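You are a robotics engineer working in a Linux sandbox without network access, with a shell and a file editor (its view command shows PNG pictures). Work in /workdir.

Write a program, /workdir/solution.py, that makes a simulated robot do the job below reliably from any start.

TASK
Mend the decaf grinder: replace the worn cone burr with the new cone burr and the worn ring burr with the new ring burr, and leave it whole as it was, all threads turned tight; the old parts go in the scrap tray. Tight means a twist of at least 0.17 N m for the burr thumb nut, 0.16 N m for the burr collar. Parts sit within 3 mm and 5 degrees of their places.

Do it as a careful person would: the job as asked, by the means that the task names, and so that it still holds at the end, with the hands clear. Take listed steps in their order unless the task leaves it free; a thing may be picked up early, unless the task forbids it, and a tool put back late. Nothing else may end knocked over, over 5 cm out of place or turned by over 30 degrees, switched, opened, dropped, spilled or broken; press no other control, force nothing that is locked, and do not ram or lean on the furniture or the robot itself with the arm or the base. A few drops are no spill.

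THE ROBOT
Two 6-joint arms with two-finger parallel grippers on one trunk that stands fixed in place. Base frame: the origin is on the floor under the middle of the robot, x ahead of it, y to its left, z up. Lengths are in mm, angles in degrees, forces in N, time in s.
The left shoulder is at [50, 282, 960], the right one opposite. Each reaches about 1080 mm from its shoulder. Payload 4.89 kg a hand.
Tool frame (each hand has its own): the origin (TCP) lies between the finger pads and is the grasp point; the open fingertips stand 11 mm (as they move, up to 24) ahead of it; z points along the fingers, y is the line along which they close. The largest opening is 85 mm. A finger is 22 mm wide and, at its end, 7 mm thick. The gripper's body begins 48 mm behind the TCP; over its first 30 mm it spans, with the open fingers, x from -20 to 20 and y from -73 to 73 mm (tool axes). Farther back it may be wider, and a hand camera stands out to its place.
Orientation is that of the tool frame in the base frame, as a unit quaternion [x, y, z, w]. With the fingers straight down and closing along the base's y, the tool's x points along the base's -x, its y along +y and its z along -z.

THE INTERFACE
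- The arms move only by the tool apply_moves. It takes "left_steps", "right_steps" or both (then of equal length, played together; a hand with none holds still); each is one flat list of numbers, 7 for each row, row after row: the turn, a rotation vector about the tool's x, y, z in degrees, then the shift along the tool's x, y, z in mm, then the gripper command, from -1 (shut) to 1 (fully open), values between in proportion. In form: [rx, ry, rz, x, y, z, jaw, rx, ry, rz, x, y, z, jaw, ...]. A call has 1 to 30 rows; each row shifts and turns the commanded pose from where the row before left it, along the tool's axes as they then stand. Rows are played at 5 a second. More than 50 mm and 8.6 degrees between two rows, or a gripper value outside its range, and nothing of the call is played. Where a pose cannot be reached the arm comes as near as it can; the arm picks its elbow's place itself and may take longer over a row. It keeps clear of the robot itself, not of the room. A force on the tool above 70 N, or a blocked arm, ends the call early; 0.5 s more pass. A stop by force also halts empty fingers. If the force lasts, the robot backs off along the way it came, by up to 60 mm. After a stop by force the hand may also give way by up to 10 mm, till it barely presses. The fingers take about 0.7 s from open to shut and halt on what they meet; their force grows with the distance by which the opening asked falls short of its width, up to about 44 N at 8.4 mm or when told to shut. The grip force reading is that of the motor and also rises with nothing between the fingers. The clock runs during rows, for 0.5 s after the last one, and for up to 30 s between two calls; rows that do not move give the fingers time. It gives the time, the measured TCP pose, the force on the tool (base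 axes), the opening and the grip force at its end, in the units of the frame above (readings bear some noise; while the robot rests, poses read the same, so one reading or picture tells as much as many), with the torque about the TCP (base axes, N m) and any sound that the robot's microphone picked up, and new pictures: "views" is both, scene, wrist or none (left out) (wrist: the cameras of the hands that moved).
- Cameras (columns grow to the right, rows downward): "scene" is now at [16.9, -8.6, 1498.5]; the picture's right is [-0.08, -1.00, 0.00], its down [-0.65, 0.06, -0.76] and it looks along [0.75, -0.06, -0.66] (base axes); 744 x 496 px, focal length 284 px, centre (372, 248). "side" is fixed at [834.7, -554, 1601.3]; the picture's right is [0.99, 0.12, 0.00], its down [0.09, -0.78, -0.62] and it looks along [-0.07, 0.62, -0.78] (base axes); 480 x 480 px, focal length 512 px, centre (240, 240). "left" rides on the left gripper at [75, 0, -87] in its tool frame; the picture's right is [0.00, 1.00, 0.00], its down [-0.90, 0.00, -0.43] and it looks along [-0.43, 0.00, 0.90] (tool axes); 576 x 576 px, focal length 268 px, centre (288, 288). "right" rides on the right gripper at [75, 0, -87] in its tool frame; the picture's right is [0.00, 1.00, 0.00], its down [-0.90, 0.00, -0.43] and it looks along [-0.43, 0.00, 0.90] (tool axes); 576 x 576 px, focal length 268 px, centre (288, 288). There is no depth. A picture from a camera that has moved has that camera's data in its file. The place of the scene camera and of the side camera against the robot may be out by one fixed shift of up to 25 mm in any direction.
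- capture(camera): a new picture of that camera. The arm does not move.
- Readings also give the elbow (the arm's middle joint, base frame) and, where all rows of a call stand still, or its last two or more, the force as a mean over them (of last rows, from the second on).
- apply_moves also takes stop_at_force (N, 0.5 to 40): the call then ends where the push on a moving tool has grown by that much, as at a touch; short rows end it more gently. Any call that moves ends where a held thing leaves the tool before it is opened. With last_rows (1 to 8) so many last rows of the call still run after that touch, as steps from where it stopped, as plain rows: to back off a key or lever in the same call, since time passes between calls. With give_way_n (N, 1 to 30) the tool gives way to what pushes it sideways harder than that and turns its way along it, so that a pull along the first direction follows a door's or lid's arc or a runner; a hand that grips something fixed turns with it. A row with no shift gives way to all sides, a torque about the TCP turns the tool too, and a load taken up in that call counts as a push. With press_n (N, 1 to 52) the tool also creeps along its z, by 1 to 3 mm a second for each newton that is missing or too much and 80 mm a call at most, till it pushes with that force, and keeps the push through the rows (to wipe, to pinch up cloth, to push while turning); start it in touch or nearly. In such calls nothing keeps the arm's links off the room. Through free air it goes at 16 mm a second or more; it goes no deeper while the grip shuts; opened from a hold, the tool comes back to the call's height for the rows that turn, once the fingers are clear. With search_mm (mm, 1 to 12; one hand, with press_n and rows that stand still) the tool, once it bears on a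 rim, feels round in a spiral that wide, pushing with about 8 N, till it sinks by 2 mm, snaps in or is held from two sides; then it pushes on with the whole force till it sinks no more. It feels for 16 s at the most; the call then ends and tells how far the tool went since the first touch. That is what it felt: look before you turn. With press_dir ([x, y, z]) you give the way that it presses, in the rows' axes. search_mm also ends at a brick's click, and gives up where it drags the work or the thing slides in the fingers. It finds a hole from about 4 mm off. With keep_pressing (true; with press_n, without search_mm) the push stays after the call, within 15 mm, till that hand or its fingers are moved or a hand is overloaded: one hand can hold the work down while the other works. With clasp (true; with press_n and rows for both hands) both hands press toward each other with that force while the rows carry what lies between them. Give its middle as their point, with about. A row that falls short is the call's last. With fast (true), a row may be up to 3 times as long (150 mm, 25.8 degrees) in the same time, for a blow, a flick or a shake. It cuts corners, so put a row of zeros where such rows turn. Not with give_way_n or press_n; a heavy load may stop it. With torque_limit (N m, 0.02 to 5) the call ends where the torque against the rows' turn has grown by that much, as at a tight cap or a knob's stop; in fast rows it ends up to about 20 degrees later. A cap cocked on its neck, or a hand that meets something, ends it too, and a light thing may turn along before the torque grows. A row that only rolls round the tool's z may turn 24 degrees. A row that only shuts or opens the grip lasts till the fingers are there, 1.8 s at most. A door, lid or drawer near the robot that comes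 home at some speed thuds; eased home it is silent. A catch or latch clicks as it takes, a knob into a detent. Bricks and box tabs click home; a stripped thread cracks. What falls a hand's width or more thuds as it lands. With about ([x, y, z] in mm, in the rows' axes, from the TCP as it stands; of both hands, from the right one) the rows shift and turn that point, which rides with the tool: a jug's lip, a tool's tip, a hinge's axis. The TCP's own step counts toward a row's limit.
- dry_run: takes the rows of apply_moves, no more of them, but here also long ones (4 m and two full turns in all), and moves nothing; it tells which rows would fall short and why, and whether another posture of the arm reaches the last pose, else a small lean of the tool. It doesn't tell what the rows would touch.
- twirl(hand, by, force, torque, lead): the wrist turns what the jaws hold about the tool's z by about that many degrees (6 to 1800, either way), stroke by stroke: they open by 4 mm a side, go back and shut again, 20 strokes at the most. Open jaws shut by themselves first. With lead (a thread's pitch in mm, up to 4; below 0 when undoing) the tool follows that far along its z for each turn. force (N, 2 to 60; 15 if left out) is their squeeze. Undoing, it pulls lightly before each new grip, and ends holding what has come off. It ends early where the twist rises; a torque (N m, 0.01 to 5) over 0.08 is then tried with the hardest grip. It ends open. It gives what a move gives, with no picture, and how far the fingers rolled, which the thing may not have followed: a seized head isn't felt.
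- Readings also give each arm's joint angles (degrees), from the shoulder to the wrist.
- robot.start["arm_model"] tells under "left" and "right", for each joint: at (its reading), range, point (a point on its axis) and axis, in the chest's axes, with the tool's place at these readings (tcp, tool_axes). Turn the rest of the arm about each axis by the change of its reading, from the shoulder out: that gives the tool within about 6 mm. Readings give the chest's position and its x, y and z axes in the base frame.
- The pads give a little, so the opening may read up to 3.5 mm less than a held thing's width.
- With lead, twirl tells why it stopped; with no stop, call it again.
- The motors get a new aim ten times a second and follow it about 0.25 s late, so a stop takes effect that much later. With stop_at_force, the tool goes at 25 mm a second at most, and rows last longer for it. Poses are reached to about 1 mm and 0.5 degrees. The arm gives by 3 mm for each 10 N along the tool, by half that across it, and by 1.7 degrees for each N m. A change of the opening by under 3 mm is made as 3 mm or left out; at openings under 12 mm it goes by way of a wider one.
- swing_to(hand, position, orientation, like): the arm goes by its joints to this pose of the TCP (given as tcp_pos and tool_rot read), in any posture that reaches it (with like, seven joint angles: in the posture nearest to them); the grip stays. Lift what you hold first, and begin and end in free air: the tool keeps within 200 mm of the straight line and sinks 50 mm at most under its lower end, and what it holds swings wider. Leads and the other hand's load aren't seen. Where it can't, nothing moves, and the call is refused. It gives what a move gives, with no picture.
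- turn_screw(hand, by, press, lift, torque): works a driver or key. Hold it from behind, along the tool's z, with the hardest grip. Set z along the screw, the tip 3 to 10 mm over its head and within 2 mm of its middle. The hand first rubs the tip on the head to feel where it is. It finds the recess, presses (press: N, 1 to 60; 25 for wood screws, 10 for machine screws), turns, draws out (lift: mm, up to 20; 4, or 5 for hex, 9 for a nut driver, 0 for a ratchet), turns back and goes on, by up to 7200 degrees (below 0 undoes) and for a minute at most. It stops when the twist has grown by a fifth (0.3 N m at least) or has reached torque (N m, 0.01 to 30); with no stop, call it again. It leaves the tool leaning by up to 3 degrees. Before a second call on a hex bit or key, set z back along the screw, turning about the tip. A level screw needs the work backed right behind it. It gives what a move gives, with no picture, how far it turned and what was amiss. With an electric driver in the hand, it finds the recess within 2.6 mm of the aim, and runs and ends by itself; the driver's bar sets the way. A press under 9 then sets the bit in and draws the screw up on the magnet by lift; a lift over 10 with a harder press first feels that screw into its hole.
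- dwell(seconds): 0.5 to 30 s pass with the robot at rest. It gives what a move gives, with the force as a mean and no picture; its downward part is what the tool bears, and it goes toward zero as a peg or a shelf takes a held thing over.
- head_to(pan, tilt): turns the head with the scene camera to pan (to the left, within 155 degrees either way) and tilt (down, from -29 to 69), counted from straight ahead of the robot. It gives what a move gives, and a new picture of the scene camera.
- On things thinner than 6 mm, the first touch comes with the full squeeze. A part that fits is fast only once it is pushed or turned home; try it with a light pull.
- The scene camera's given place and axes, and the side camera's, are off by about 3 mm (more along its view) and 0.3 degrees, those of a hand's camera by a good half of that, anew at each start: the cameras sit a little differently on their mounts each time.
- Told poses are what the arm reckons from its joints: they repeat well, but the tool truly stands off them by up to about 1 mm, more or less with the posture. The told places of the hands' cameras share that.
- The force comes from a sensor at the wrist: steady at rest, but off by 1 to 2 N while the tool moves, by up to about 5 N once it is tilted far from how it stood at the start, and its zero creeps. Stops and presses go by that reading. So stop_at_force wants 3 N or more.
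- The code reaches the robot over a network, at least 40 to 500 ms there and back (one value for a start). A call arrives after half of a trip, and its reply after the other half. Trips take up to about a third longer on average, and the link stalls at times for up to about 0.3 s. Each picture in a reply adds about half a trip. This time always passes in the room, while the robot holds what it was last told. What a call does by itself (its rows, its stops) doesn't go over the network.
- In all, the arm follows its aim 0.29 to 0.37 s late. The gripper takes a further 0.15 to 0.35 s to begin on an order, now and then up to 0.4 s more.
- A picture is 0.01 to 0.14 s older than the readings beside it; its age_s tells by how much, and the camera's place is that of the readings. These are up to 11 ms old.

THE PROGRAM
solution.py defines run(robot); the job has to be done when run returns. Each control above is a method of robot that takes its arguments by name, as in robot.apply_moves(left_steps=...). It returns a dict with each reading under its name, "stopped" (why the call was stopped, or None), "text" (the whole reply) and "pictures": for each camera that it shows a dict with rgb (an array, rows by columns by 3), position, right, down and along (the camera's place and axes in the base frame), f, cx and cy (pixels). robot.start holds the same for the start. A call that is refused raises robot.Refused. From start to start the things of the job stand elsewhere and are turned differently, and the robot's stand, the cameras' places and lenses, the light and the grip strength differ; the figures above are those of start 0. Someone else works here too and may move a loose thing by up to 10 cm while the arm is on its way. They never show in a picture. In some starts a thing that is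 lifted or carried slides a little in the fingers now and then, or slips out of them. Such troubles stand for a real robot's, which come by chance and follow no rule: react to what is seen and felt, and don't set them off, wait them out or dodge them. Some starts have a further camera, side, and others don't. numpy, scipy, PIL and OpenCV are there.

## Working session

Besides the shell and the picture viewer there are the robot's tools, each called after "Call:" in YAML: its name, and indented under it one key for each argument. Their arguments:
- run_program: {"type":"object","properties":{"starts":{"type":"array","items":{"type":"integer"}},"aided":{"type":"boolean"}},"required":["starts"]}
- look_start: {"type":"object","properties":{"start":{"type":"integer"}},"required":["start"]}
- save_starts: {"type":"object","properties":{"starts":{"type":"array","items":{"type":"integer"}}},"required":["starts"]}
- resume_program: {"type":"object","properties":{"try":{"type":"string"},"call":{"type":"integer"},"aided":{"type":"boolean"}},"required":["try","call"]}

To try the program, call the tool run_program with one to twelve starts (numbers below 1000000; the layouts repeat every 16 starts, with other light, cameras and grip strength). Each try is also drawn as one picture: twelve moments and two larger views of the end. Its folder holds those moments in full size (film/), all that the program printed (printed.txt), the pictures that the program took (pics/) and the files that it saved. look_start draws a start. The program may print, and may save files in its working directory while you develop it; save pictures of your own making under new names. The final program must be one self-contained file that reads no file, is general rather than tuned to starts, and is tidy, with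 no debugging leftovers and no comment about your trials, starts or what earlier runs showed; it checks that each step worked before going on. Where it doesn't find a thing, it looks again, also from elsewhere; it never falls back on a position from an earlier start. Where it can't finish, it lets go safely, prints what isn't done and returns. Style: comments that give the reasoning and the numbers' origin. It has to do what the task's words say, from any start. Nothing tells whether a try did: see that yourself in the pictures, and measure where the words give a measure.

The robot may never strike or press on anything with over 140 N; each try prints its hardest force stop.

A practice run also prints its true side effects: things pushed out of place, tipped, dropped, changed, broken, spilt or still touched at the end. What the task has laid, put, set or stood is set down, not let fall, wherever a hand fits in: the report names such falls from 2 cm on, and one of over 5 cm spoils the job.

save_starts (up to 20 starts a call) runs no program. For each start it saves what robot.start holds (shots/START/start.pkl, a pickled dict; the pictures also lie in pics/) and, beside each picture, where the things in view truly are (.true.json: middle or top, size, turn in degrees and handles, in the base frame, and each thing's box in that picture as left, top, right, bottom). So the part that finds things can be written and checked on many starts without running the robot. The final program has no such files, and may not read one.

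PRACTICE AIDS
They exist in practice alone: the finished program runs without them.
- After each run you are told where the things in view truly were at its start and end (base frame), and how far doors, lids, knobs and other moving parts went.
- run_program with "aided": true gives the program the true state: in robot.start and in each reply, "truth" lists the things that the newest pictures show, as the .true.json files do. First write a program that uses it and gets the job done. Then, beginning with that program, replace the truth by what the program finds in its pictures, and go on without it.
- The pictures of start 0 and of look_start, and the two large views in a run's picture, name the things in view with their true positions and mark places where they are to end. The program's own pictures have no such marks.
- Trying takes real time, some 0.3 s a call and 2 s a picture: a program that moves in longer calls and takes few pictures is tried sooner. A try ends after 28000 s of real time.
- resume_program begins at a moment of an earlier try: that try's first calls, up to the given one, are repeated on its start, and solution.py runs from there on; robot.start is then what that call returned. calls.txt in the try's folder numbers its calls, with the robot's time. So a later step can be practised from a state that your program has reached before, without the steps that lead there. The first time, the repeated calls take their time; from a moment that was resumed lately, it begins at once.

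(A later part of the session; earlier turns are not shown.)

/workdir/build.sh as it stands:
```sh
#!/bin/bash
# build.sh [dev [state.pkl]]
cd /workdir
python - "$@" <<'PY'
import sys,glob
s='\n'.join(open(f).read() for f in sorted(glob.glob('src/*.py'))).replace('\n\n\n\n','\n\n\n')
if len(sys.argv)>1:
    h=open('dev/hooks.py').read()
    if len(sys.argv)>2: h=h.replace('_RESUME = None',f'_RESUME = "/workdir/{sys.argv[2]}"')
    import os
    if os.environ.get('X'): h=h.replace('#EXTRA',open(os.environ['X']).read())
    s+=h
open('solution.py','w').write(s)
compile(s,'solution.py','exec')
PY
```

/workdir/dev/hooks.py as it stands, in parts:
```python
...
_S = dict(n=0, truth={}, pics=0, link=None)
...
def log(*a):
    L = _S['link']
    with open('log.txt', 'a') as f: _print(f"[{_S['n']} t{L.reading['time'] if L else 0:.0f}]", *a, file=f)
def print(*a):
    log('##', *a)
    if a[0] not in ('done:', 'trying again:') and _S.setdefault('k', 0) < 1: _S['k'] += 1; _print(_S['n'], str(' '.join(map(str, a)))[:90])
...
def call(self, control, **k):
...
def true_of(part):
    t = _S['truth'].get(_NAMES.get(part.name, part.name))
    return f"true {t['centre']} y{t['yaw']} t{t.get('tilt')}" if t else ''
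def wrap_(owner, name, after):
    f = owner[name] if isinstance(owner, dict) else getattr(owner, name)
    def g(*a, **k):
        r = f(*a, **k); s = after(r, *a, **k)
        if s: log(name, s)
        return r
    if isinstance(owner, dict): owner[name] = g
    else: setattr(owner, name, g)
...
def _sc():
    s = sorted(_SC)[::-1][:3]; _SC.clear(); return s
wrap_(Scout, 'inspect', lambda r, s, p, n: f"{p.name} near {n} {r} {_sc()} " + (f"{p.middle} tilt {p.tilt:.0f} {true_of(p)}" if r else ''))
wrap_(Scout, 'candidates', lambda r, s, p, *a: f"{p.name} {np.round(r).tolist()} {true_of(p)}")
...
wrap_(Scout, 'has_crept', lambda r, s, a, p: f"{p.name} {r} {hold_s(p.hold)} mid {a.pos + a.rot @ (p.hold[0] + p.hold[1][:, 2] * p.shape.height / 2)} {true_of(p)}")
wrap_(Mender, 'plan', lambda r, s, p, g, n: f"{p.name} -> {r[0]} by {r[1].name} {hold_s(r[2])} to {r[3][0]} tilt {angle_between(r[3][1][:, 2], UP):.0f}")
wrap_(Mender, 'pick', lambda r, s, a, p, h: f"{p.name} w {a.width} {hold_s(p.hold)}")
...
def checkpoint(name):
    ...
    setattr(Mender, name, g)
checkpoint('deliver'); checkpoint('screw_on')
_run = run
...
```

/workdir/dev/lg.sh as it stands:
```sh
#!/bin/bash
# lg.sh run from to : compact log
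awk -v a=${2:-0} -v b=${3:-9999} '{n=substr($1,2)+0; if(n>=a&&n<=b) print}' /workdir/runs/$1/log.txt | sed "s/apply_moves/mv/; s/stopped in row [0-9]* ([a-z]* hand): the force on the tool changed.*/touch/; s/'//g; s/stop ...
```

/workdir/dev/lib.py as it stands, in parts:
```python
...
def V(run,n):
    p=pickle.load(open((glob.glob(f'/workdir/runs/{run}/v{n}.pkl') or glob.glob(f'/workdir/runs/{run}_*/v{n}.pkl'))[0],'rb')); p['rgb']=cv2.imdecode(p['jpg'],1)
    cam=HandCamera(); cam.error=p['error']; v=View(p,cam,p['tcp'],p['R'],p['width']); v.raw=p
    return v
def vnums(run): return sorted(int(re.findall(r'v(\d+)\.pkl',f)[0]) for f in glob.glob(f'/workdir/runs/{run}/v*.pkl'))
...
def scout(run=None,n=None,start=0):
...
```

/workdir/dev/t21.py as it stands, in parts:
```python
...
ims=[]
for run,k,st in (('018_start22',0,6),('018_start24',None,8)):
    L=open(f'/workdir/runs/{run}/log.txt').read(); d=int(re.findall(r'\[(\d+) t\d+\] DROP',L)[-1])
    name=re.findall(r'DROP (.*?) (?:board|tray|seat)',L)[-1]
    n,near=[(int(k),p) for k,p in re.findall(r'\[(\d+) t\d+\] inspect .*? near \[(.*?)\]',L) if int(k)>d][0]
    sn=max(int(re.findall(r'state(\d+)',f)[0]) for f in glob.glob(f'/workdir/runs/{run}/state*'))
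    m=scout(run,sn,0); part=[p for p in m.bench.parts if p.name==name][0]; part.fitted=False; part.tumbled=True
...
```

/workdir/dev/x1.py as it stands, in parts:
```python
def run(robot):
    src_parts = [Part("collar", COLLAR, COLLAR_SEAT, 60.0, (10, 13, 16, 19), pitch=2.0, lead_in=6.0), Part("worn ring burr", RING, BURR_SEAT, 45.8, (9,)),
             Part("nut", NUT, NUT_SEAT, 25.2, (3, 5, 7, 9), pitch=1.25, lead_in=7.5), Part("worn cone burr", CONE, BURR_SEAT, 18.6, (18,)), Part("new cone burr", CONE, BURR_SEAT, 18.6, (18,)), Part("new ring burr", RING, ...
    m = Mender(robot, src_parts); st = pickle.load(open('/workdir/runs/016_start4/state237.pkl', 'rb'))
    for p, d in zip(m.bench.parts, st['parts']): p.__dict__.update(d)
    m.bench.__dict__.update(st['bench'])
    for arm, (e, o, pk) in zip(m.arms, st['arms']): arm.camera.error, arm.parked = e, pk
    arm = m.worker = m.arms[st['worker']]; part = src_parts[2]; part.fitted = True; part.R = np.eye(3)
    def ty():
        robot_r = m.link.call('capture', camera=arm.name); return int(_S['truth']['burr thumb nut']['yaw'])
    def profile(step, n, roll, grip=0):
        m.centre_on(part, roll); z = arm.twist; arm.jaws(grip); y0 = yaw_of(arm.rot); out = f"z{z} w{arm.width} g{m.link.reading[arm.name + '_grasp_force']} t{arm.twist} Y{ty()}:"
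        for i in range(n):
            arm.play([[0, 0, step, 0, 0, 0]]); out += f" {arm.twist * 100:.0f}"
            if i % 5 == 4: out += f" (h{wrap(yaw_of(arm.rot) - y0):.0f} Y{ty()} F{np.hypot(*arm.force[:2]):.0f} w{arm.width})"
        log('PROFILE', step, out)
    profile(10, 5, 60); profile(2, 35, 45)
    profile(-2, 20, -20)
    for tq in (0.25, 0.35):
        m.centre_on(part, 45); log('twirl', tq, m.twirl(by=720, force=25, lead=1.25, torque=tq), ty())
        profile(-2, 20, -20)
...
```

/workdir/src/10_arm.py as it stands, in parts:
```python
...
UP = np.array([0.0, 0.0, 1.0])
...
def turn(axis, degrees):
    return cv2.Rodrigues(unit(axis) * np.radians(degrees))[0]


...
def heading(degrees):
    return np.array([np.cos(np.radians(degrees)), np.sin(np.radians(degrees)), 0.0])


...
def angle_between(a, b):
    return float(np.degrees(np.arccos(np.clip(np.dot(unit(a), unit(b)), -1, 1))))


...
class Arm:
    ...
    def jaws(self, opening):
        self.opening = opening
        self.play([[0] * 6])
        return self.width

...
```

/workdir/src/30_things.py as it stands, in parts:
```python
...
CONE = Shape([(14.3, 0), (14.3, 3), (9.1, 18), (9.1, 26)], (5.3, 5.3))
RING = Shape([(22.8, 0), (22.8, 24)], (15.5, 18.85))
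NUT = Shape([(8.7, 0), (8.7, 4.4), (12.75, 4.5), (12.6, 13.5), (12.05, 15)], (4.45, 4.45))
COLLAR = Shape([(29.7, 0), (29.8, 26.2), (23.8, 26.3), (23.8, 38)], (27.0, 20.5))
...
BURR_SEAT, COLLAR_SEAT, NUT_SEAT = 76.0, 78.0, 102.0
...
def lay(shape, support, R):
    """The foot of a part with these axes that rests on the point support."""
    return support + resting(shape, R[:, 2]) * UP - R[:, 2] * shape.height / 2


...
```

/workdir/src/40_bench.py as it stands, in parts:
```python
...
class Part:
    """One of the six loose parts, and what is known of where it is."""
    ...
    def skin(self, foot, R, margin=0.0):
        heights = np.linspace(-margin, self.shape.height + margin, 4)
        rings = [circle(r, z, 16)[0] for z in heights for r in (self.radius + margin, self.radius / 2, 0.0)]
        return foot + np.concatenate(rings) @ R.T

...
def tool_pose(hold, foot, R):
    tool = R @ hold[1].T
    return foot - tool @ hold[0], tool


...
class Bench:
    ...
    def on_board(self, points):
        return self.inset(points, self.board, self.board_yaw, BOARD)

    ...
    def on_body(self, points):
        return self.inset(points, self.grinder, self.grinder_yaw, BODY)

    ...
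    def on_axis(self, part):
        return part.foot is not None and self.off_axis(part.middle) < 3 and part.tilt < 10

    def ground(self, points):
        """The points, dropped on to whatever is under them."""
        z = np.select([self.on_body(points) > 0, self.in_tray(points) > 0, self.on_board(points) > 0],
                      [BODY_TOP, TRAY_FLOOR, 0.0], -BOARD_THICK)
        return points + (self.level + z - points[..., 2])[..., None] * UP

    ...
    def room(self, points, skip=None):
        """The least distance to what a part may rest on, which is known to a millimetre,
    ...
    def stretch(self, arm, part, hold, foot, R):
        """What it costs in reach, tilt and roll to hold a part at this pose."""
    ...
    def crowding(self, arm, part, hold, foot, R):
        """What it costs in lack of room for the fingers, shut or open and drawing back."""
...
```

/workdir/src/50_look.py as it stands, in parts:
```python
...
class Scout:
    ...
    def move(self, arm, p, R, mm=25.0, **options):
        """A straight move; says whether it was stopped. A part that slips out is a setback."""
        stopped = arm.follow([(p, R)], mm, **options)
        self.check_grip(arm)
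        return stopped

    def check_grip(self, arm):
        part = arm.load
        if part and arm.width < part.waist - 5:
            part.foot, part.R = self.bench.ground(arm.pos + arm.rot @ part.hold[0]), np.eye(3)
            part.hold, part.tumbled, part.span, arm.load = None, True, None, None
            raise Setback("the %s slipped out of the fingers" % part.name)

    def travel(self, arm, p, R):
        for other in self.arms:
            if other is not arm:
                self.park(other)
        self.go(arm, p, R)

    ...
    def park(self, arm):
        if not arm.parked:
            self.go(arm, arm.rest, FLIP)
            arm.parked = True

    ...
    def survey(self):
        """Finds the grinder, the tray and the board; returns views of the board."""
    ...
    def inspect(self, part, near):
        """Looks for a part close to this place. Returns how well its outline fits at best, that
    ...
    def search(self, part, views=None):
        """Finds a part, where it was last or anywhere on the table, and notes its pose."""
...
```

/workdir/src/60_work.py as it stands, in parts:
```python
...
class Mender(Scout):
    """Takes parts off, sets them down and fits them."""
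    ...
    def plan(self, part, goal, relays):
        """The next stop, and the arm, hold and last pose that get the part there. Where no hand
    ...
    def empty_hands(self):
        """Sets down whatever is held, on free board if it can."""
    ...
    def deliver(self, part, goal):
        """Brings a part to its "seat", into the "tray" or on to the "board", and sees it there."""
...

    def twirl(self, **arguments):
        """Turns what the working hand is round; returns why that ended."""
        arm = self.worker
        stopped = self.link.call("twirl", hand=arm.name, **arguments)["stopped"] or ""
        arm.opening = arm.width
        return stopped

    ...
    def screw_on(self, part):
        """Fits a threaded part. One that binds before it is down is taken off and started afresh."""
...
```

```bash
cd /workdir; cat > src/90_run.py <<'E'

def run(robot):
    # Girths are the parts' widths where they are taken. The lowest tip height keeps the
    # fingers off what is under the part; higher ones are for a leaning hand.
    collar = Part("collar", COLLAR, COLLAR_SEAT, 60.0, (10, 13, 16, 19), pitch=2.0, lead_in=6.0)
    nut = Part("nut", NUT, NUT_SEAT, 25.2, (3, 5, 7, 9, 11), pitch=1.25, lead_in=7.5)
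    worn_ring, new_ring = (Part(age + " ring burr", RING, BURR_SEAT, 45.8, (9, 12, 14, 16)) for age in ("worn", "new"))
    worn_cone, new_cone = (Part(age + " cone burr", CONE, BURR_SEAT, 18.6, (18,)) for age in ("worn", "new"))
    for part in (collar, worn_ring, nut, worn_cone):
        part.fitted = True
    mender = Mender(robot, [collar, worn_ring, nut, worn_cone, new_cone, new_ring])

    def find_things():
        views = mender.survey()
        for part in (new_ring, new_cone):
            mender.search(part, views)

    steps = [("find the grinder and the new burrs", find_things),
             ("take the collar off", lambda: mender.deliver(collar, "board")),
             ("take the worn ring burr out", lambda: mender.scrap(worn_ring)),
             ("take the nut off", lambda: mender.deliver(nut, "board")),
             ("take the worn cone burr out", lambda: mender.scrap(worn_cone)),
             ("fit the new cone burr", lambda: mender.deliver(new_cone, "seat")),
             ("screw the nut tight", lambda: mender.screw_on(nut)),
             ("fit the new ring burr", lambda: mender.deliver(new_ring, "seat")),
             ("screw the collar tight", lambda: mender.screw_on(collar)),
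             ("have the worn ring burr in the tray", lambda: mender.deliver(worn_ring, "tray")),
             ("have the worn cone burr in the tray", lambda: mender.deliver(worn_cone, "tray"))]
    try:
        while steps:
            steps[0][1]()
            print("done:", steps.pop(0)[0])
    except (Trouble, robot.Refused) as why:
        print("stopping:", why)
        print("not done:", "; ".join(name for name, _ in steps))
    try:
        if mender.bench.grinder is not None:
            mender.empty_hands()
            for arm in mender.arms:
                mender.park(arm)
    except (Trouble, robot.Refused) as why:
        print("the hands could not be drawn back:", why)
E
python - <<'E'
def sub(f,a,b,n=1):
    s=open(f).read(); assert s.count(a)>=1,(f,a); assert n==0 or s.count(a)==n,(f,a,s.count(a)); open(f,'w').write(s.replace(a,b))
W='src/60_work.py'
sub(W,'''    def twirl(self, **arguments):''','''    def scrap(self, part):
        """Takes a worn burr to the tray. One that is off the grinder but lost need not hold up the rest."""
        try:
            self.deliver(part, "tray")
        except Trouble as why:
            if part.fitted or self.bench.on_axis(part):
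                raise
            print("left till the end:", why)

    def twirl(self, **arguments):''')
H='dev/hooks.py'
sub(H,'''wrap_(Scout, 'inspect', lambda r, s, p, n: f"{p.name} near {n} {r} {_sc()} " + (f"{p.middle} tilt {p.tilt:.0f} {true_of(p)}" if r else ''))''',
'''wrap_(Scout, 'inspect', lambda r, s, p, n: f"{p.name} near {n} {r[0]:.2f} {_sc()} " + (f"{r[1] + r[2][:, 2] * p.shape.height / 2} tilt {angle_between(r[2][:, 2], UP):.0f} {true_of(p)}" if r[0] > 0.5 else ''))''')
sub(H,'''by {r[1].name} {hold_s''','''by {r[1].name} span {p.span} {hold_s''')
sub(H,"checkpoint('deliver'); checkpoint('screw_on')","checkpoint('deliver'); checkpoint('screw_on'); checkpoint('scrap')")
sub(H,"> 1300","> 1500")
E
cat > dev/x3.py <<'E'
_put = Mender.put
def put(self, arm, part, goal):
    rng = _S.setdefault('rng', np.random.default_rng(int(abs(self.bench.grinder[1]) * 1000)))
    which = _S.setdefault('which', rng.choice(['new cone burr', 'new cone burr', 'nut', 'nut', 'new ring burr', 'collar']))
    if goal == 'seat' and part.name == which and not _S.get('toppled'):
        _S['toppled'] = True
        b = self.bench; opts = []
        wall = rng.random() < 0.5
        for _ in range(3000):
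            at = b.ground(b.grinder + heading(rng.uniform(0, 360)) * rng.uniform(70, 200))
            if at[2] != b.level or b.on_board(at) < 60 or (wall and b.on_body(at) < -part.radius - 14): continue
            R = turn(UP, rng.uniform(0, 360)) @ turn(part.hold[1][1], rng.choice([-58, 58]))
            foot = lay(part.shape, at + 4 * UP, R)
            if b.stretch(arm, part, part.hold, foot, R) + b.crowding(arm, part, part.hold, foot, R) < 1e3 and min(b.room(part.skin(foot, R), part)) > -4: break
        else: return _put(self, arm, part, goal)
        p, tool = tool_pose(part.hold, foot, R)
        self.travel(arm, p + 20 * UP, tool); self.move(arm, p, tool, 4, stop_at_force=4)
        arm.jaws(part.opening + 10); self.move(arm, arm.pos - 50 * arm.rot[:, 2] + 20 * UP, arm.rot); arm.jaws(0); self.link.call('dwell', seconds=1); self.link.call('capture', camera=arm.name)
        log('DROP', part.name, goal, 'wall' * wall, at, true_of(part), 'axis', b.grinder)
        self.check_grip(arm)
    return _put(self, arm, part, goal)
Mender.put = put
E
cat > dev/t24.py <<'E'
from lib import *
for run in ('018_start17','018_start30','018_start22','018_start24','018_start31'):
    L=open(f'/workdir/runs/{run}/log.txt').read(); d=int(re.findall(r'\[(\d+) t\d+\] ## trying again: the (?:.*?) slipped',L)[-1])
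    name=re.findall(r'again: the (.*?) slipped',L)[-1]
    n,near=[(int(k),p) for k,p in re.findall(r'\[(\d+) t\d+\] inspect .*? near \[(.*?)\]',L) if int(k)>d][-1 if '31' in run else 0]
    sn=max(int(re.findall(r'state(\d+)',f)[0]) for f in glob.glob(f'/workdir/runs/{run}/state*'))
    m=scout(run,sn,0); part=[p for p in m.bench.parts if p.name==name][0]; part.fitted=False; part.tumbled=True
    N=vnums(run); i=N.index(n); vs=[V(run,k) for k in N[i-2:i+1]]; it=iter(vs); m.look=lambda *a:next(it)
    s,f,R,_=m.inspect(part,np.array(near.split(),float))
    if f is None: print(run,None); continue
    part.foot,part.R=f,R; print(run,name,round(s,2),part.middle,round(part.tilt),end=' ')
    if s>0.55:
        try: r=m.plan(part,'board' if name in('nut','collar') else 'seat',0); print(r[0],r[1].name,part.span)
        except Trouble as e: print(e)
    else: print()
E
cd dev; python t24.py; cd ..; X=dev/x3.py ./build.sh dev
```

```text
018_start17 collar 0.72 [ 801.81 -111.11  877.59] 23 board left None
018_start30 nut 0.58 [769.12 -93.19 855.05] 96 board left None
018_start22 collar 0.41 [803.97 -40.59 859.88] 180 
018_start24 worn cone burr 0.49 [ 798.83 -115.87  784.71] 106 
018_start31 new cone burr 0.6 [762.35 110.49 785.  ] 103 relay left 32.33376034685241
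```

Call:
run_program:
  starts: [32,33,34,35,36,37,38,39,40,41,42,43]
  aided: true

```text
start 32: the program ran to its end; ended at 1553 s after 605 calls; force stops 0; side effects: none; picture: runs/019_start32/film.png
truly, at the start (base frame, mm): grinder motor unit middle [838.0, -68.0, 829.0], turned -52.0 degrees; new cone burr middle [714.0, 13.0, 785.0], turned -160.0 degrees; new ring burr middle [783.0, 110.0, 784.0], turned 129.0 degrees; burr thumb nut middle [845.0, -63.0, 881.0], turned -52.0 degrees; burr collar middle [845.0, -63.0, 869.0], turned -52.0 degrees; worn cone burr middle [845.0, -63.0, 861.0], turned -52.0 degrees; worn ring burr middle [845.0, -63.0, 860.0], turned -52.0 degrees; burr scrap top [797.0, -240.0, 776.0], turned -89.0 degrees; scrap tray middle [797.0, -240.0, 784.0], turned -89.0 degrees
truly, at the end (base frame, mm): grinder motor unit middle [838.0, -68.0, 829.0], turned -52.0 degrees; new cone burr middle [846.0, -63.0, 861.0], turned -167.0 degrees; new ring burr middle [846.0, -63.0, 860.0], turned 127.0 degrees; burr thumb nut middle [845.0, -63.0, 881.0], turned -71.0 degrees; burr collar middle [845.0, -63.0, 869.0], turned -54.0 degrees; worn cone burr middle [795.0, -281.0, 789.0], turned -158.0 degrees; worn ring burr middle [805.0, -237.0, 788.0], turned -37.0 degrees; burr scrap top [797.0, -241.0, 776.0], turned -89.0 degrees; scrap tray middle [797.0, -241.0, 784.0], turned -89.0 degrees

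start 33: the program ran to its end; ended at 1942 s after 651 calls; force stops 0; side effects: none; picture: runs/019_start33/film.png
truly, at the start (base frame, mm): grinder motor unit middle [804.0, -117.0, 829.0], turned -85.0 degrees; new cone burr middle [725.0, 8.0, 785.0], turned 122.0 degrees; new ring burr middle [801.0, -4.0, 784.0], turned 107.0 degrees; burr thumb nut middle [813.0, -116.0, 881.0], turned -85.0 degrees; burr collar middle [813.0, -116.0, 869.0], turned -85.0 degrees; worn ring burr middle [813.0, -116.0, 860.0], turned -85.0 degrees; burr scrap top [734.0, -262.0, 776.0], turned -92.0 degrees; scrap tray middle [734.0, -262.0, 784.0], turned -92.0 degrees; grinder service board middle [777.0, -59.0, 766.0], turned -92.0 degrees
truly, at the end (base frame, mm): grinder motor unit middle [804.0, -117.0, 829.0], turned -85.0 degrees; new cone burr middle [812.0, -116.0, 861.0], turned 122.0 degrees; new ring burr middle [813.0, -117.0, 860.0], turned 95.0 degrees; burr thumb nut middle [813.0, -116.0, 881.0], turned -96.0 degrees; burr collar middle [813.0, -116.0, 869.0], turned -78.0 degrees; worn cone burr middle [735.0, -223.0, 789.0], turned 169.0 degrees; worn ring burr middle [734.0, -270.0, 788.0], turned -100.0 degrees; burr scrap top [734.0, -262.0, 776.0], turned -92.0 degrees; scrap tray middle [734.0, -262.0, 784.0], turned -92.0 degrees

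start 34: the program ran to its end; ended at 1491 s after 494 calls; force stops 0; side effects: none; picture: runs/019_start34/film.png
truly, at the start (base frame, mm): grinder motor unit middle [790.0, 18.0, 829.0], turned -97.0 degrees; new cone burr middle [917.0, 194.0, 785.0], turned -120.0 degrees; new ring burr middle [825.0, 231.0, 784.0], turned 172.0 degrees; burr thumb nut middle [799.0, 17.0, 881.0], turned -97.0 degrees; burr collar middle [799.0, 17.0, 869.0], turned -97.0 degrees; worn cone burr middle [799.0, 17.0, 861.0], turned -97.0 degrees; worn ring burr middle [799.0, 17.0, 860.0], turned -97.0 degrees; burr scrap top [792.0, -151.0, 776.0], turned -92.0 degrees; grinder service board middle [834.0, 53.0, 766.0], turned -92.0 degrees; scrap tray middle [792.0, -151.0, 784.0], turned -92.0 degrees
truly, at the end (base frame, mm): grinder motor unit middle [790.0, 18.0, 829.0], turned -97.0 degrees; new cone burr middle [799.0, 17.0, 861.0], turned 44.0 degrees; new ring burr middle [799.0, 16.0, 860.0], turned 86.0 degrees; burr thumb nut middle [799.0, 16.0, 881.0], turned -109.0 degrees; burr collar middle [799.0, 16.0, 869.0], turned -100.0 degrees; worn cone burr middle [785.0, -111.0, 789.0], turned -172.0 degrees; worn ring burr middle [783.0, -155.0, 788.0], turned -67.0 degrees; burr scrap top [792.0, -151.0, 776.0], turned -92.0 degrees; scrap tray middle [792.0, -151.0, 784.0], turned -92.0 degrees

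start 35: the program ran to its end; ended at 1765 s after 841 calls; force stops 0; side effects: none; picture: runs/019_start35/film.png
truly, at the start (base frame, mm): grinder motor unit middle [856.0, -184.0, 829.0], turned -54.0 degrees; new cone burr middle [822.0, 73.0, 785.0], turned -71.0 degrees; new ring burr middle [882.0, 125.0, 784.0], turned 107.0 degrees; burr thumb nut middle [864.0, -179.0, 881.0], turned -54.0 degrees; burr collar middle [864.0, -179.0, 869.0], turned -54.0 degrees; burr scrap top [804.0, -348.0, 776.0], turned -90.0 degrees
truly, at the end (base frame, mm): grinder motor unit middle [856.0, -183.0, 829.0], turned -54.0 degrees; new cone burr middle [864.0, -177.0, 861.0], turned -85.0 degrees; new ring burr middle [882.0, 125.0, 784.0], turned 107.0 degrees; burr thumb nut middle [864.0, -177.0, 881.0], turned 36.0 degrees; burr collar middle [792.0, -52.0, 791.0], turned -36.0 degrees; worn cone burr middle [805.0, -304.0, 789.0], turned -144.0 degrees; worn ring burr middle [805.0, -355.0, 788.0], turned -83.0 degrees; burr scrap top [804.0, -348.0, 776.0], turned -90.0 degrees; scrap tray middle [804.0, -348.0, 784.0], turned -90.0 degrees
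839 stopping: the nut could not be brought to the board

start 36: the program ran to its end; ended at 2919 s after 918 calls; force stops 0; side effects: none; picture: runs/019_start36/film.png
truly, at the start (base frame, mm): grinder motor unit middle [796.0, -40.0, 829.0], turned -72.0 degrees; new cone burr middle [738.0, 86.0, 785.0], turned -70.0 degrees; new ring burr middle [790.0, 207.0, 784.0], turned 50.0 degrees; burr thumb nut middle [804.0, -37.0, 881.0], turned -72.0 degrees; burr collar middle [804.0, -37.0, 869.0], turned -72.0 degrees; worn cone burr middle [804.0, -37.0, 861.0], turned -72.0 degrees; worn ring burr middle [804.0, -37.0, 860.0], turned -72.0 degrees; burr scrap top [798.0, -204.0, 776.0], turned -90.0 degrees; scrap tray middle [798.0, -204.0, 784.0], turned -90.0 degrees
truly, at the end (base frame, mm): grinder motor unit middle [796.0, -40.0, 829.0], turned -72.0 degrees; new cone burr middle [805.0, -37.0, 861.0], turned -81.0 degrees; new ring burr middle [805.0, -37.0, 860.0], turned 106.0 degrees; burr thumb nut middle [805.0, -37.0, 881.0], turned 47.0 degrees; burr collar middle [805.0, -37.0, 869.0], turned -79.0 degrees; worn cone burr middle [796.0, -169.0, 789.0], turned 4.0 degrees; worn ring burr middle [799.0, -212.0, 788.0], turned 3.0 degrees; burr scrap top [799.0, -204.0, 776.0], turned -90.0 degrees; scrap tray middle [799.0, -204.0, 784.0], turned -90.0 degrees

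start 37: the program ran to its end; ended at 1761 s after 644 calls; force stops 0; side effects: none; picture: runs/019_start37/film.png
truly, at the start (base frame, mm): grinder motor unit middle [765.0, 76.0, 829.0], turned -83.0 degrees; new cone burr middle [740.0, -28.0, 785.0], turned -114.0 degrees; new ring burr middle [881.0, 264.0, 784.0], turned 113.0 degrees; burr thumb nut middle [773.0, 78.0, 881.0], turned -83.0 degrees; burr collar middle [773.0, 78.0, 869.0], turned -83.0 degrees; worn cone burr middle [773.0, 78.0, 861.0], turned -83.0 degrees; worn ring burr middle [773.0, 78.0, 860.0], turned -83.0 degrees; burr scrap top [745.0, -159.0, 776.0], turned -90.0 degrees; scrap tray middle [745.0, -159.0, 784.0], turned -90.0 degrees; grinder service board middle [779.0, 47.0, 766.0], turned -90.0 degrees
truly, at the end (base frame, mm): grinder motor unit middle [765.0, 77.0, 829.0], turned -83.0 degrees; new cone burr middle [774.0, 78.0, 861.0], turned -60.0 degrees; new ring burr middle [774.0, 78.0, 860.0], turned 97.0 degrees; burr thumb nut middle [773.0, 78.0, 881.0], turned -90.0 degrees; burr collar middle [773.0, 78.0, 869.0], turned -159.0 degrees; worn cone burr middle [734.0, -197.0, 789.0], turned -159.0 degrees; worn ring burr middle [746.0, -155.0, 788.0], turned -83.0 degrees; burr scrap top [745.0, -159.0, 776.0], turned -90.0 degrees; scrap tray middle [745.0, -159.0, 784.0], turned -90.0 degrees

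start 38: the program ran to its end; ended at 1915 s after 719 calls; force stops 0; side effects: none; picture: runs/019_start38/film.png
truly, at the start (base frame, mm): grinder motor unit middle [804.0, -30.0, 829.0], turned -73.0 degrees; new cone burr middle [678.0, -106.0, 785.0], turned 97.0 degrees; new ring burr middle [870.0, 99.0, 784.0], turned -51.0 degrees; burr thumb nut middle [812.0, -27.0, 881.0], turned -73.0 degrees; burr collar middle [812.0, -27.0, 869.0], turned -73.0 degrees; worn cone burr middle [812.0, -27.0, 861.0], turned -73.0 degrees; worn ring burr middle [812.0, -27.0, 860.0], turned -73.0 degrees; burr scrap top [737.0, -261.0, 776.0], turned -90.0 degrees; scrap tray middle [737.0, -261.0, 784.0], turned -90.0 degrees
truly, at the end (base frame, mm): grinder motor unit middle [803.0, -29.0, 829.0], turned -73.0 degrees; new cone burr middle [811.0, -27.0, 861.0], turned 96.0 degrees; new ring burr middle [811.0, -27.0, 860.0], turned -72.0 degrees; burr thumb nut middle [812.0, -27.0, 881.0], turned -74.0 degrees; burr collar middle [812.0, -27.0, 869.0], turned -65.0 degrees; worn cone burr middle [735.0, -218.0, 789.0], turned 1.0 degrees; worn ring burr middle [735.0, -267.0, 788.0], turned -103.0 degrees; burr scrap top [736.0, -261.0, 776.0], turned -90.0 degrees; scrap tray middle [736.0, -261.0, 784.0], turned -90.0 degrees

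start 39: the program ran to its end; ended at 1792 s after 480 calls; force stops 0; side effects: none; picture: runs/019_start39/film.png
truly, at the start (base frame, mm): grinder motor unit middle [829.0, -69.0, 829.0], turned -69.0 degrees; new cone burr middle [802.0, 80.0, 785.0], turned -112.0 degrees; new ring burr middle [923.0, 59.0, 784.0], turned -28.0 degrees; burr thumb nut middle [838.0, -66.0, 881.0], turned -69.0 degrees; burr collar middle [838.0, -66.0, 869.0], turned -69.0 degrees; worn cone burr middle [838.0, -66.0, 861.0], turned -69.0 degrees; worn ring burr middle [838.0, -66.0, 860.0], turned -69.0 degrees; burr scrap top [793.0, -263.0, 776.0], turned -90.0 degrees; scrap tray middle [793.0, -263.0, 784.0], turned -90.0 degrees; grinder service board middle [829.0, -58.0, 766.0], turned -90.0 degrees
truly, at the end (base frame, mm): grinder motor unit middle [829.0, -69.0, 829.0], turned -69.0 degrees; new cone burr middle [778.0, -116.0, 785.0], turned 78.0 degrees; new ring burr middle [923.0, 59.0, 784.0], turned -28.0 degrees; burr thumb nut middle [909.0, -170.0, 779.0], turned -65.0 degrees; burr collar middle [747.0, 77.0, 791.0], turned -53.0 degrees; worn cone burr middle [793.0, -223.0, 789.0], turned 8.0 degrees; worn ring burr middle [783.0, -266.0, 788.0], turned -39.0 degrees; burr scrap top [793.0, -263.0, 776.0], turned -90.0 degrees; scrap tray middle [793.0, -263.0, 784.0], turned -90.0 degrees
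161 while setting down: the nut can't be set down as it is held

start 40: the program ran to its end; ended at 1802 s after 650 calls; force stops 0; side effects: none; picture: runs/019_start40/film.png
truly, at the start (base frame, mm): grinder motor unit middle [814.0, -46.0, 829.0], turned -91.0 degrees; new cone burr middle [778.0, 87.0, 785.0], turned 160.0 degrees; new ring burr middle [870.0, 231.0, 784.0], turned -161.0 degrees; burr thumb nut middle [823.0, -46.0, 881.0], turned -91.0 degrees; burr collar middle [823.0, -46.0, 869.0], turned -91.0 degrees; worn cone burr middle [823.0, -46.0, 861.0], turned -91.0 degrees; worn ring burr middle [823.0, -46.0, 860.0], turned -91.0 degrees; burr scrap top [793.0, -231.0, 776.0], turned -89.0 degrees; scrap tray middle [793.0, -231.0, 784.0], turned -89.0 degrees
truly, at the end (base frame, mm): grinder motor unit middle [814.0, -45.0, 829.0], turned -91.0 degrees; new cone burr middle [822.0, -46.0, 861.0], turned 155.0 degrees; new ring burr middle [823.0, -46.0, 860.0], turned 92.0 degrees; burr thumb nut middle [823.0, -45.0, 881.0], turned -67.0 degrees; burr collar middle [823.0, -45.0, 869.0], turned -81.0 degrees; worn cone burr middle [782.0, -266.0, 789.0], turned -29.0 degrees; worn ring burr middle [801.0, -225.0, 788.0], turned -136.0 degrees; burr scrap top [793.0, -231.0, 776.0], turned -89.0 degrees; scrap tray middle [793.0, -231.0, 784.0], turned -89.0 degrees

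start 41: the program ran to its end; ended at 1893 s after 729 calls; force stops 0; side effects: none; picture: runs/019_start41/film.png
truly, at the start (base frame, mm): grinder motor unit middle [887.0, -98.0, 829.0], turned -99.0 degrees; new cone burr middle [940.0, 230.0, 785.0], turned -178.0 degrees; new ring burr middle [874.0, 105.0, 784.0], turned -8.0 degrees; burr thumb nut middle [896.0, -100.0, 881.0], turned -99.0 degrees; burr collar middle [896.0, -100.0, 869.0], turned -99.0 degrees; worn cone burr middle [896.0, -100.0, 861.0], turned -99.0 degrees; worn ring burr middle [896.0, -100.0, 860.0], turned -99.0 degrees; burr scrap top [884.0, -263.0, 776.0], turned -91.0 degrees
truly, at the end (base frame, mm): grinder motor unit middle [889.0, -98.0, 829.0], turned -99.0 degrees; new cone burr middle [897.0, -100.0, 861.0], turned -178.0 degrees; new ring burr middle [897.0, -100.0, 860.0], turned -98.0 degrees; burr thumb nut middle [898.0, -100.0, 881.0], turned -114.0 degrees; burr collar middle [898.0, -100.0, 869.0], turned -125.0 degrees; worn cone burr middle [887.0, -223.0, 789.0], turned 156.0 degrees; worn ring burr middle [886.0, -271.0, 788.0], turned -180.0 degrees; burr scrap top [885.0, -263.0, 776.0], turned -91.0 degrees

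start 42: the program ran to its end; ended at 1767 s after 615 calls; force stops 0; side effects: none; picture: runs/019_start42/film.png
truly, at the start (base frame, mm): grinder motor unit middle [825.0, -90.0, 829.0], turned -82.0 degrees; new cone burr middle [853.0, 265.0, 779.0], turned 163.0 degrees; new ring burr middle [847.0, 20.0, 784.0], turned -173.0 degrees; burr thumb nut middle [834.0, -88.0, 881.0], turned -82.0 degrees; burr collar middle [834.0, -88.0, 869.0], turned -82.0 degrees; worn ring burr middle [834.0, -88.0, 860.0], turned -82.0 degrees; burr scrap top [833.0, -244.0, 776.0], turned -91.0 degrees; scrap tray middle [833.0, -244.0, 784.0], turned -91.0 degrees
truly, at the end (base frame, mm): grinder motor unit middle [826.0, -90.0, 829.0], turned -82.0 degrees; new cone burr middle [834.0, -88.0, 861.0], turned 127.0 degrees; new ring burr middle [835.0, -88.0, 860.0], turned -83.0 degrees; burr thumb nut middle [834.0, -88.0, 881.0], turned -103.0 degrees; burr collar middle [834.0, -88.0, 869.0], turned -87.0 degrees; worn cone burr middle [834.0, -202.0, 789.0], turned 171.0 degrees; worn ring burr middle [832.0, -251.0, 788.0], turned -97.0 degrees; burr scrap top [833.0, -244.0, 776.0], turned -91.0 degrees; scrap tray middle [833.0, -244.0, 784.0], turned -91.0 degrees

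start 43: the program ran to its end; ended at 1714 s after 674 calls; force stops 0; side effects: none; picture: runs/019_start43/film.png
truly, at the start (base frame, mm): grinder motor unit middle [783.0, -46.0, 829.0], turned -70.0 degrees; new cone burr middle [922.0, 212.0, 785.0], turned 93.0 degrees; new ring burr middle [930.0, 141.0, 784.0], turned -125.0 degrees; burr thumb nut middle [791.0, -43.0, 881.0], turned -70.0 degrees; burr collar middle [791.0, -43.0, 869.0], turned -70.0 degrees; burr scrap top [787.0, -203.0, 776.0], turned -91.0 degrees; grinder service board middle [825.0, 2.0, 766.0], turned -91.0 degrees
truly, at the end (base frame, mm): grinder motor unit middle [782.0, -46.0, 829.0], turned -70.0 degrees; new cone burr middle [791.0, -43.0, 861.0], turned 90.0 degrees; new ring burr middle [791.0, -44.0, 860.0], turned 112.0 degrees; burr thumb nut middle [791.0, -43.0, 881.0], turned -88.0 degrees; burr collar middle [791.0, -43.0, 869.0], turned -65.0 degrees; worn cone burr middle [786.0, -164.0, 789.0], turned -175.0 degrees; worn ring burr middle [786.0, -209.0, 788.0], turned -4.0 degrees; burr scrap top [787.0, -203.0, 776.0], turned -91.0 degrees; scrap tray middle [787.0, -203.0, 784.0], turned -91.0 degrees
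```

```bash
cd /workdir; ./build.sh; for s in 32 33 34 35 36 37 38 39 40 41 42 43; do echo "-- $s"; grep -E "DROP|## [^d]|nip_up|END" runs/019_start$s/log.txt | sed 's/twists \[\(.*\)\]/\1/' | awk '{ if ($3=="nip_up") { n=NF; s=""; for(i=n-5;i<=n;i++) s=s" "$i; print $1,$3,$4,$5,"n="n-5,s } else print }' | cut -c1-150 | awk 'NR<=7'; done
```

```text
-- 32
[369 nip_up nut True n=25  0.06, 0.15, 0.17, 0.23, 0.25, 0.29
[408 t1143] DROP new ring burr seat wall [ 782.  -139.9  771.9] true [784.0, -150.0, 795.0] y-14.0 t90 axis [846.  -63.8 771.9]
[408 t1143] ## trying again: the new ring burr slipped out of the fingers
[580 nip_up collar True n=17  0.0, 0.06, 0.14, 0.2, 0.24, 0.26
[605 t1553] END real 2579 cpu 112
-- 33
[243 t814] DROP new cone burr seat wall [732.  -91.1 771.7] true [732.0, -95.0, 791.0] y-90.0 t46 axis [ 812.4 -116.4  771.7]
[243 t814] ## trying again: the new cone burr slipped out of the fingers
[487 nip_up nut True n=35  0.27, 0.2, 0.15, 0.1, 0.35, 0.38
[627 nip_up collar True n=19  0.17, 0.21, 0.24, 0.25, 0.29, 0.32
[651 t1942] END real 3663 cpu 476
-- 34
[221 t766] DROP new cone burr seat wall [864.3  91.4 772.1] true [860.0, 80.0, 785.0] y-39.0 t0 axis [799.6  16.5 772.1]
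[221 t766] ## trying again: the new cone burr slipped out of the fingers
[352 nip_up nut True n=3  nip_up nut True 0.25, 0.31, 0.45
[472 nip_up collar True n=8  0.11, 0.19, 0.23, 0.26, 0.29, 0.3
[494 t1490] END real 2554 cpu 153
-- 35
[264 t835] DROP nut seat  [884.7   7.6 771.4] true [894.0, 0.0, 779.0] y81.0 t0 axis [ 863.8 -176.9  771.4]
[264 t835] ## trying again: the nut slipped out of the fingers
[296 t946] ## trying again: the nut slipped out of the fingers
[550 nip_up nut False n=112  0.0, 0.0, 0.01, 0.0, 0.03, 0.0
[812 nip_up nut False n=112  0.0, 0.01, 0.01, 0.01, 0.01, 0.01
[820 t1742] ## trying again: there is no way to take the nut
[821 t1742] ## trying again: there is no way to take the nut
-- 36
[288 t878] DROP nut seat wall [775.2  34.5 771.6] true [781.0, 27.0, 779.0] y21.0 t0 axis [805.7 -37.  771.6]
[288 t878] ## trying again: the nut slipped out of the fingers
[465 nip_up nut True n=30  0.22, 0.19, 0.18, 0.13, 0.31, 0.39
[668 t2002] ## trying again: the fingers did not close on the new ring burr
[894 nip_up collar True n=15  0.03, 0.18, 0.2, 0.23, 0.27, 0.31
[918 t2919] END real 4865 cpu 1149
-- 37
[377 nip_up nut True n=33  0.02, 0.02, -0.01, 0.09, 0.25, 0.31
[450 t1280] DROP collar seat  [737.3 187.4 771.5] true [699.0, 237.0, 791.0] y1.0 t180 axis [773.8  77.4 771.5]
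[450 t1280] ## trying again: the collar slipped out of the fingers
[621 nip_up collar True n=27  0.15, 0.19, 0.21, 0.25, 0.29, 0.32
[644 t1761] END real 2992 cpu 202
-- 38
[312 t887] ## trying again: the nut slipped out of the fingers
[418 nip_up nut True n=31  0.29, 0.23, 0.19, 0.13, 0.34, 0.39
[496 t1301] DROP new ring burr seat wall [ 805.8 -115.4  770.9] true [804.0, -112.0, 797.0] y-119.0 t47 axis [810.7 -27.2 770.9]
[496 t1301] ## trying again: the new ring burr slipped out of the fingers
[691 nip_up collar True n=24  0.12, 0.22, 0.25, 0.26, 0.32, 0.34
[719 t1915] END real 3486 cpu 479
-- 39
[161 t651] ## trying again: the nut can't be set down as it is held
[161 t651] ## while setting down: the nut can't be set down as it is held
[161 t651] ## while setting down: the nut can't be set down as it is held
[227 t779] DROP new cone burr seat  [ 772.1 -123.5  772. ] true [778.0, -116.0, 785.0] y78.0 t0 axis [839.4 -66.3 772. ]
[227 t779] ## trying again: the new cone burr slipped out of the fingers
[270 t980] ## trying again: there is no way to take the new cone burr
[355 t1275] ## trying again: there is no way to take the new cone burr
-- 40
[238 t730] DROP new cone burr seat wall [ 761.5 -121.   771.9] true [764.0, -120.0, 791.0] y39.0 t46 axis [822.9 -44.9 771.9]
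[238 t730] ## trying again: the new cone burr slipped out of the fingers
[461 nip_up nut True n=28  0.09, 0.08, 0.19, 0.24, 0.28, 0.29
[624 nip_up collar True n=13  0.11, 0.16, 0.18, 0.2, 0.27, 0.28
[650 t1802] END real 3347 cpu 435
-- 41
[478 nip_up nut True n=47  0.17, 0.15, 0.23, 0.25, 0.29, 0.39
[706 nip_up collar True n=28  0.09, 0.19, 0.23, 0.26, 0.29, 0.3
[729 t1893] END real 3220 cpu 298
-- 42
[422 nip_up nut True n=10  0.23, 0.19, 0.16, 0.18, 0.3, 0.37
[592 nip_up collar True n=19  0.2, 0.22, 0.23, 0.27, 0.31, 0.31
[615 t1767] END real 2800 cpu 156
-- 43
[242 t776] ## trying again: the new cone burr slipped out of the fingers
[298 t878] ## trying again: the new cone burr slipped out of the fingers
[361 t979] DROP nut seat  [ 886.8 -110.8  771.5] true [885.0, -101.0, 779.0] y-159.0 t0 axis [789.9 -43.5 771.5]
[361 t979] ## trying again: the nut slipped out of the fingers
[479 nip_up nut True n=20  0.08, 0.14, 0.18, 0.23, 0.3, 0.34
[648 nip_up collar True n=10  0.05, 0.06, 0.14, 0.23, 0.29, 0.32
[674 t1714] END real 2810 cpu 190
```

```bash
cd /workdir; W=210 dev/lg.sh 019_start35 280 450 | grep -v "shift check_gr" | head -60
```

```text
[280 t885] candidates nut [[893.0, 2.0, 779.0], [864.0, -177.0, 857.0], [651.0, 159.0, 772.0], [830.0, 230.0, 772.0]] true [894.0, 0.0, 779.0] y81.0 t0
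[286 t928] inspect nut near [893.3 2.3 778.9] 0.86 [0.83, 0.52, 0.32] [893.8 2. 779.3] tilt 0 true [894.0, 0.0, 779.0] y81.0 t0
[286 t928] plan nut -> seat by right span None [ 0.3 -0. 27.1] pivot -5.0 to [ 863.8 -176.9 880.9] tilt 0
[290 t936] shift pick [ 0.3 -0.3 0. ] 0.9
[295 t945] pick nut w 24.7 [ 0.8 -0. 26.8] pivot -5.0
[296 t946] mv {} [882.0, -3.7, 927.5] F [0.1, -0.4, -0.9] T 0.0 w 0.0 | stopped in row 5 (right hand): the held thing left the tool; the comma | 
[296 t946] ## trying again: the nut slipped out of the fingers
[306 t962] inspect nut near [883.6 -3.3 778.9] 0.21 [0.21, 0.21, 0.18] 
[312 t993] candidates nut [[876.0, 39.0, 779.0], [864.0, -177.0, 857.0], [963.0, -337.0, 784.0], [667.0, 131.0, 772.0]] true [876.0, 38.0, 779.0] y-49.0 t180
[318 t1036] inspect nut near [876.1 38.9 778.9] 0.78 [0.75, 0.74, 0.31] [875.6 39.4 777.2] tilt 0 true [876.0, 38.0, 779.0] y-49.0 t180
[318 t1036] plan nut -> seat by right span None [ 0.4 -0. 29.1] pivot -5.0 to [ 863.8 -176.9 880.9] tilt 0
[322 t1044] shift pick [0. 0. 0.] 0.69
[325 t1050] pick nut w 24.4 [ 0.7 -0. 29.6] pivot -5.0
[329 t1056] has_crept nut False [ 0.7 -0. 29.6] pivot -5.0 mid [ 864.7 -176.7 898. ] true [864.0, -177.0, 900.0] y-73.0 t179
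[334 t1064] mv {saf4} [861.6, -177.0, 913.2] F [0.4, -0.4, -0.1] T 0.01 w 24.4 | touch
[335 t1069] mv {press_n: 8, search_mm: 4} [861.8, -177.8, 901.1] F [0.7, -0.7, 0.5] T 0.01 w 24.4 | stopped in row 3 (right hand): it sank and bears again, or is held fro | the right tool went since the first t
[335 t1069] lower nut True at [ 863.8 -176.9 880.9] off [-0.1 -0.7 -9.3]
[342 t1077] gauge nut -2.31 q 0.65 true [863.0, -178.0, 881.0] y-72.0 t180
[352 t1092] gauge nut -2.33 q 0.70 true [863.0, -178.0, 881.0] y-72.0 t180
[363 t1109] gauge nut -1.51 q 0.59 true [864.0, -178.0, 881.0] y113.0 t180
[367 t1113] gauge nut -1.31 q 0.58 true [864.0, -178.0, 881.0] y113.0 t180
[390 t1144] gauge nut -1.68 q 0.56 true [864.0, -178.0, 881.0] y10.0 t180
[413 t1175] gauge nut -1.88 q 0.59 true [863.0, -178.0, 881.0] y-95.0 t180
[437 t1206] gauge nut -1.56 q 0.56 true [863.0, -178.0, 881.0] y158.0 t180
```

```bash
cd /workdir; W=200 dev/lg.sh 019_start39 140 275 | grep -v "shift check_gr" | grep -v "worn" | head -30
```

```text
[141 t423] is_bare [ 907.7 -170.7 772. ] True
[147 t502] twirl {by: -1800, lead: -1.25, force: 25} [838.0, -66.1, 904.3] F [-0.1, -0.6, 0.1] T -0.01 w 37.2 | | rolled: -880.0 | strokes: 6
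[149 t504] gauge nut 3.42 q 0.80 true [838.0, -66.0, 884.0] y95.0 t0
[151 t573] twirl {by: -1800, lead: -1.25, force: 25} [837.8, -66.0, 907.0] F [-1.1, -0.8, 0.4] T -0.01 w 37.2 | | rolled: -720.0 | strokes: 5
[153 t574] gauge nut 6.02 q 0.84 true [838.0, -66.0, 887.0] y95.0 t0
[155 t640] twirl {by: -1800, lead: -1.25, force: 25} [838.4, -65.9, 914.4] F [-0.1, -0.8, -0.9] T 0.01 w 24.0 | it has come off its thread and is still held | rolled: -720.0 | strokes: 5
[157 t642] pick nut w 24.0 [ 0.9 0. 27.1] pivot 0.0
[161 t651] has_crept nut True [ 1.8 0. 24.9] pivot -6.0 mid [ 907.7 -170.4 796.6] true [909.0, -170.0, 794.0] y-65.0 t0
[161 t651] ## trying again: the nut cant be set down as it is held
[161 t651] ## while setting down: the nut cant be set down as it is held
[161 t651] ## while setting down: the nut cant be set down as it is held
[162 t655] mv {saf4} [908.8, -170.1, 799.6] F [0.3, -0.6, 1.1] T 0.01 w 24.0 | touch
[173 t673] inspect nut near [ 907.8 -170.3 782.1] 0.85 [0.82, 0.5, 0.27] [ 910.3 -170.3 780. ] tilt 0 true [909.0, -170.0, 779.0] y-65.0 t0
[173 t673] ## done: take the nut off
[175 t679] best_turn tray [0. 0. 0.] 179.5 0.96
[189 t709] mv {saf4} [793.6, -221.8, 818.0] F [-0.6, -0.8, 0.8] T 0.0 w 19.2 | touch
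[194 t718] best_turn tray [ 0. -0.8 0. ] 179.5 0.96
[200 t728] ===== deliver new cone burr seat
[210 t745] inspect new cone burr near [803.9 79.9 785.5] 0.77 [0.74] [804. 79.9 785.4] tilt 0 true [802.0, 80.0, 785.0] y-112.0 t0
[210 t745] plan new cone burr -> seat by right span None [ 0. 0. 42.4] pivot 0.0 to [839.4 -66.3 848. ] tilt 0
[214 t752] shift pick [0.3 0. 0. ] 0.8
[217 t758] pick new cone burr w 18.9 [-0.1 0. 42.8] pivot 0.0
[222 t772] mv {saf4} [754.2, -141.1, 815.7] F [0.5, -1.4, -2.4] T -0.03 w 18.9 | touch
[227 t779] DROP new cone burr seat [ 772.1 -123.5 772. ] true [778.0, -116.0, 785.0] y78.0 t0 axis [839.4 -66.3 772. ]
[227 t779] ## trying again: the new cone burr slipped out of the fingers
[240 t806] inspect new cone burr near [ 748.7 -143.8 785. ] 0.28 [0.28, 0.24, 0.23] 
[246 t836] candidates new cone burr [[660.0, 90.0, 772.0], [661.0, -31.0, 772.0], [779.0, -117.0, 785.0], [629.0, 33.0, 772.0]] true [778.0, -116.0, 785.0] y78.0 t0
[252 t878] inspect new cone burr near [659.6 89.9 771.7] 0.41 [0.41, 0.34, 0.3] 
[258 t907] inspect new cone burr near [660.9 -31. 771.7] 0.39 [0.39, 0.38, 0.33] 
[264 t937] inspect new cone burr near [ 779.1 -116.5 785. ] 0.64 [0.61, 0.56, 0.53] [ 779.4 -116.3 784.8] tilt 0 true [778.0, -116.0, 785.0] y78.0 t0
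```

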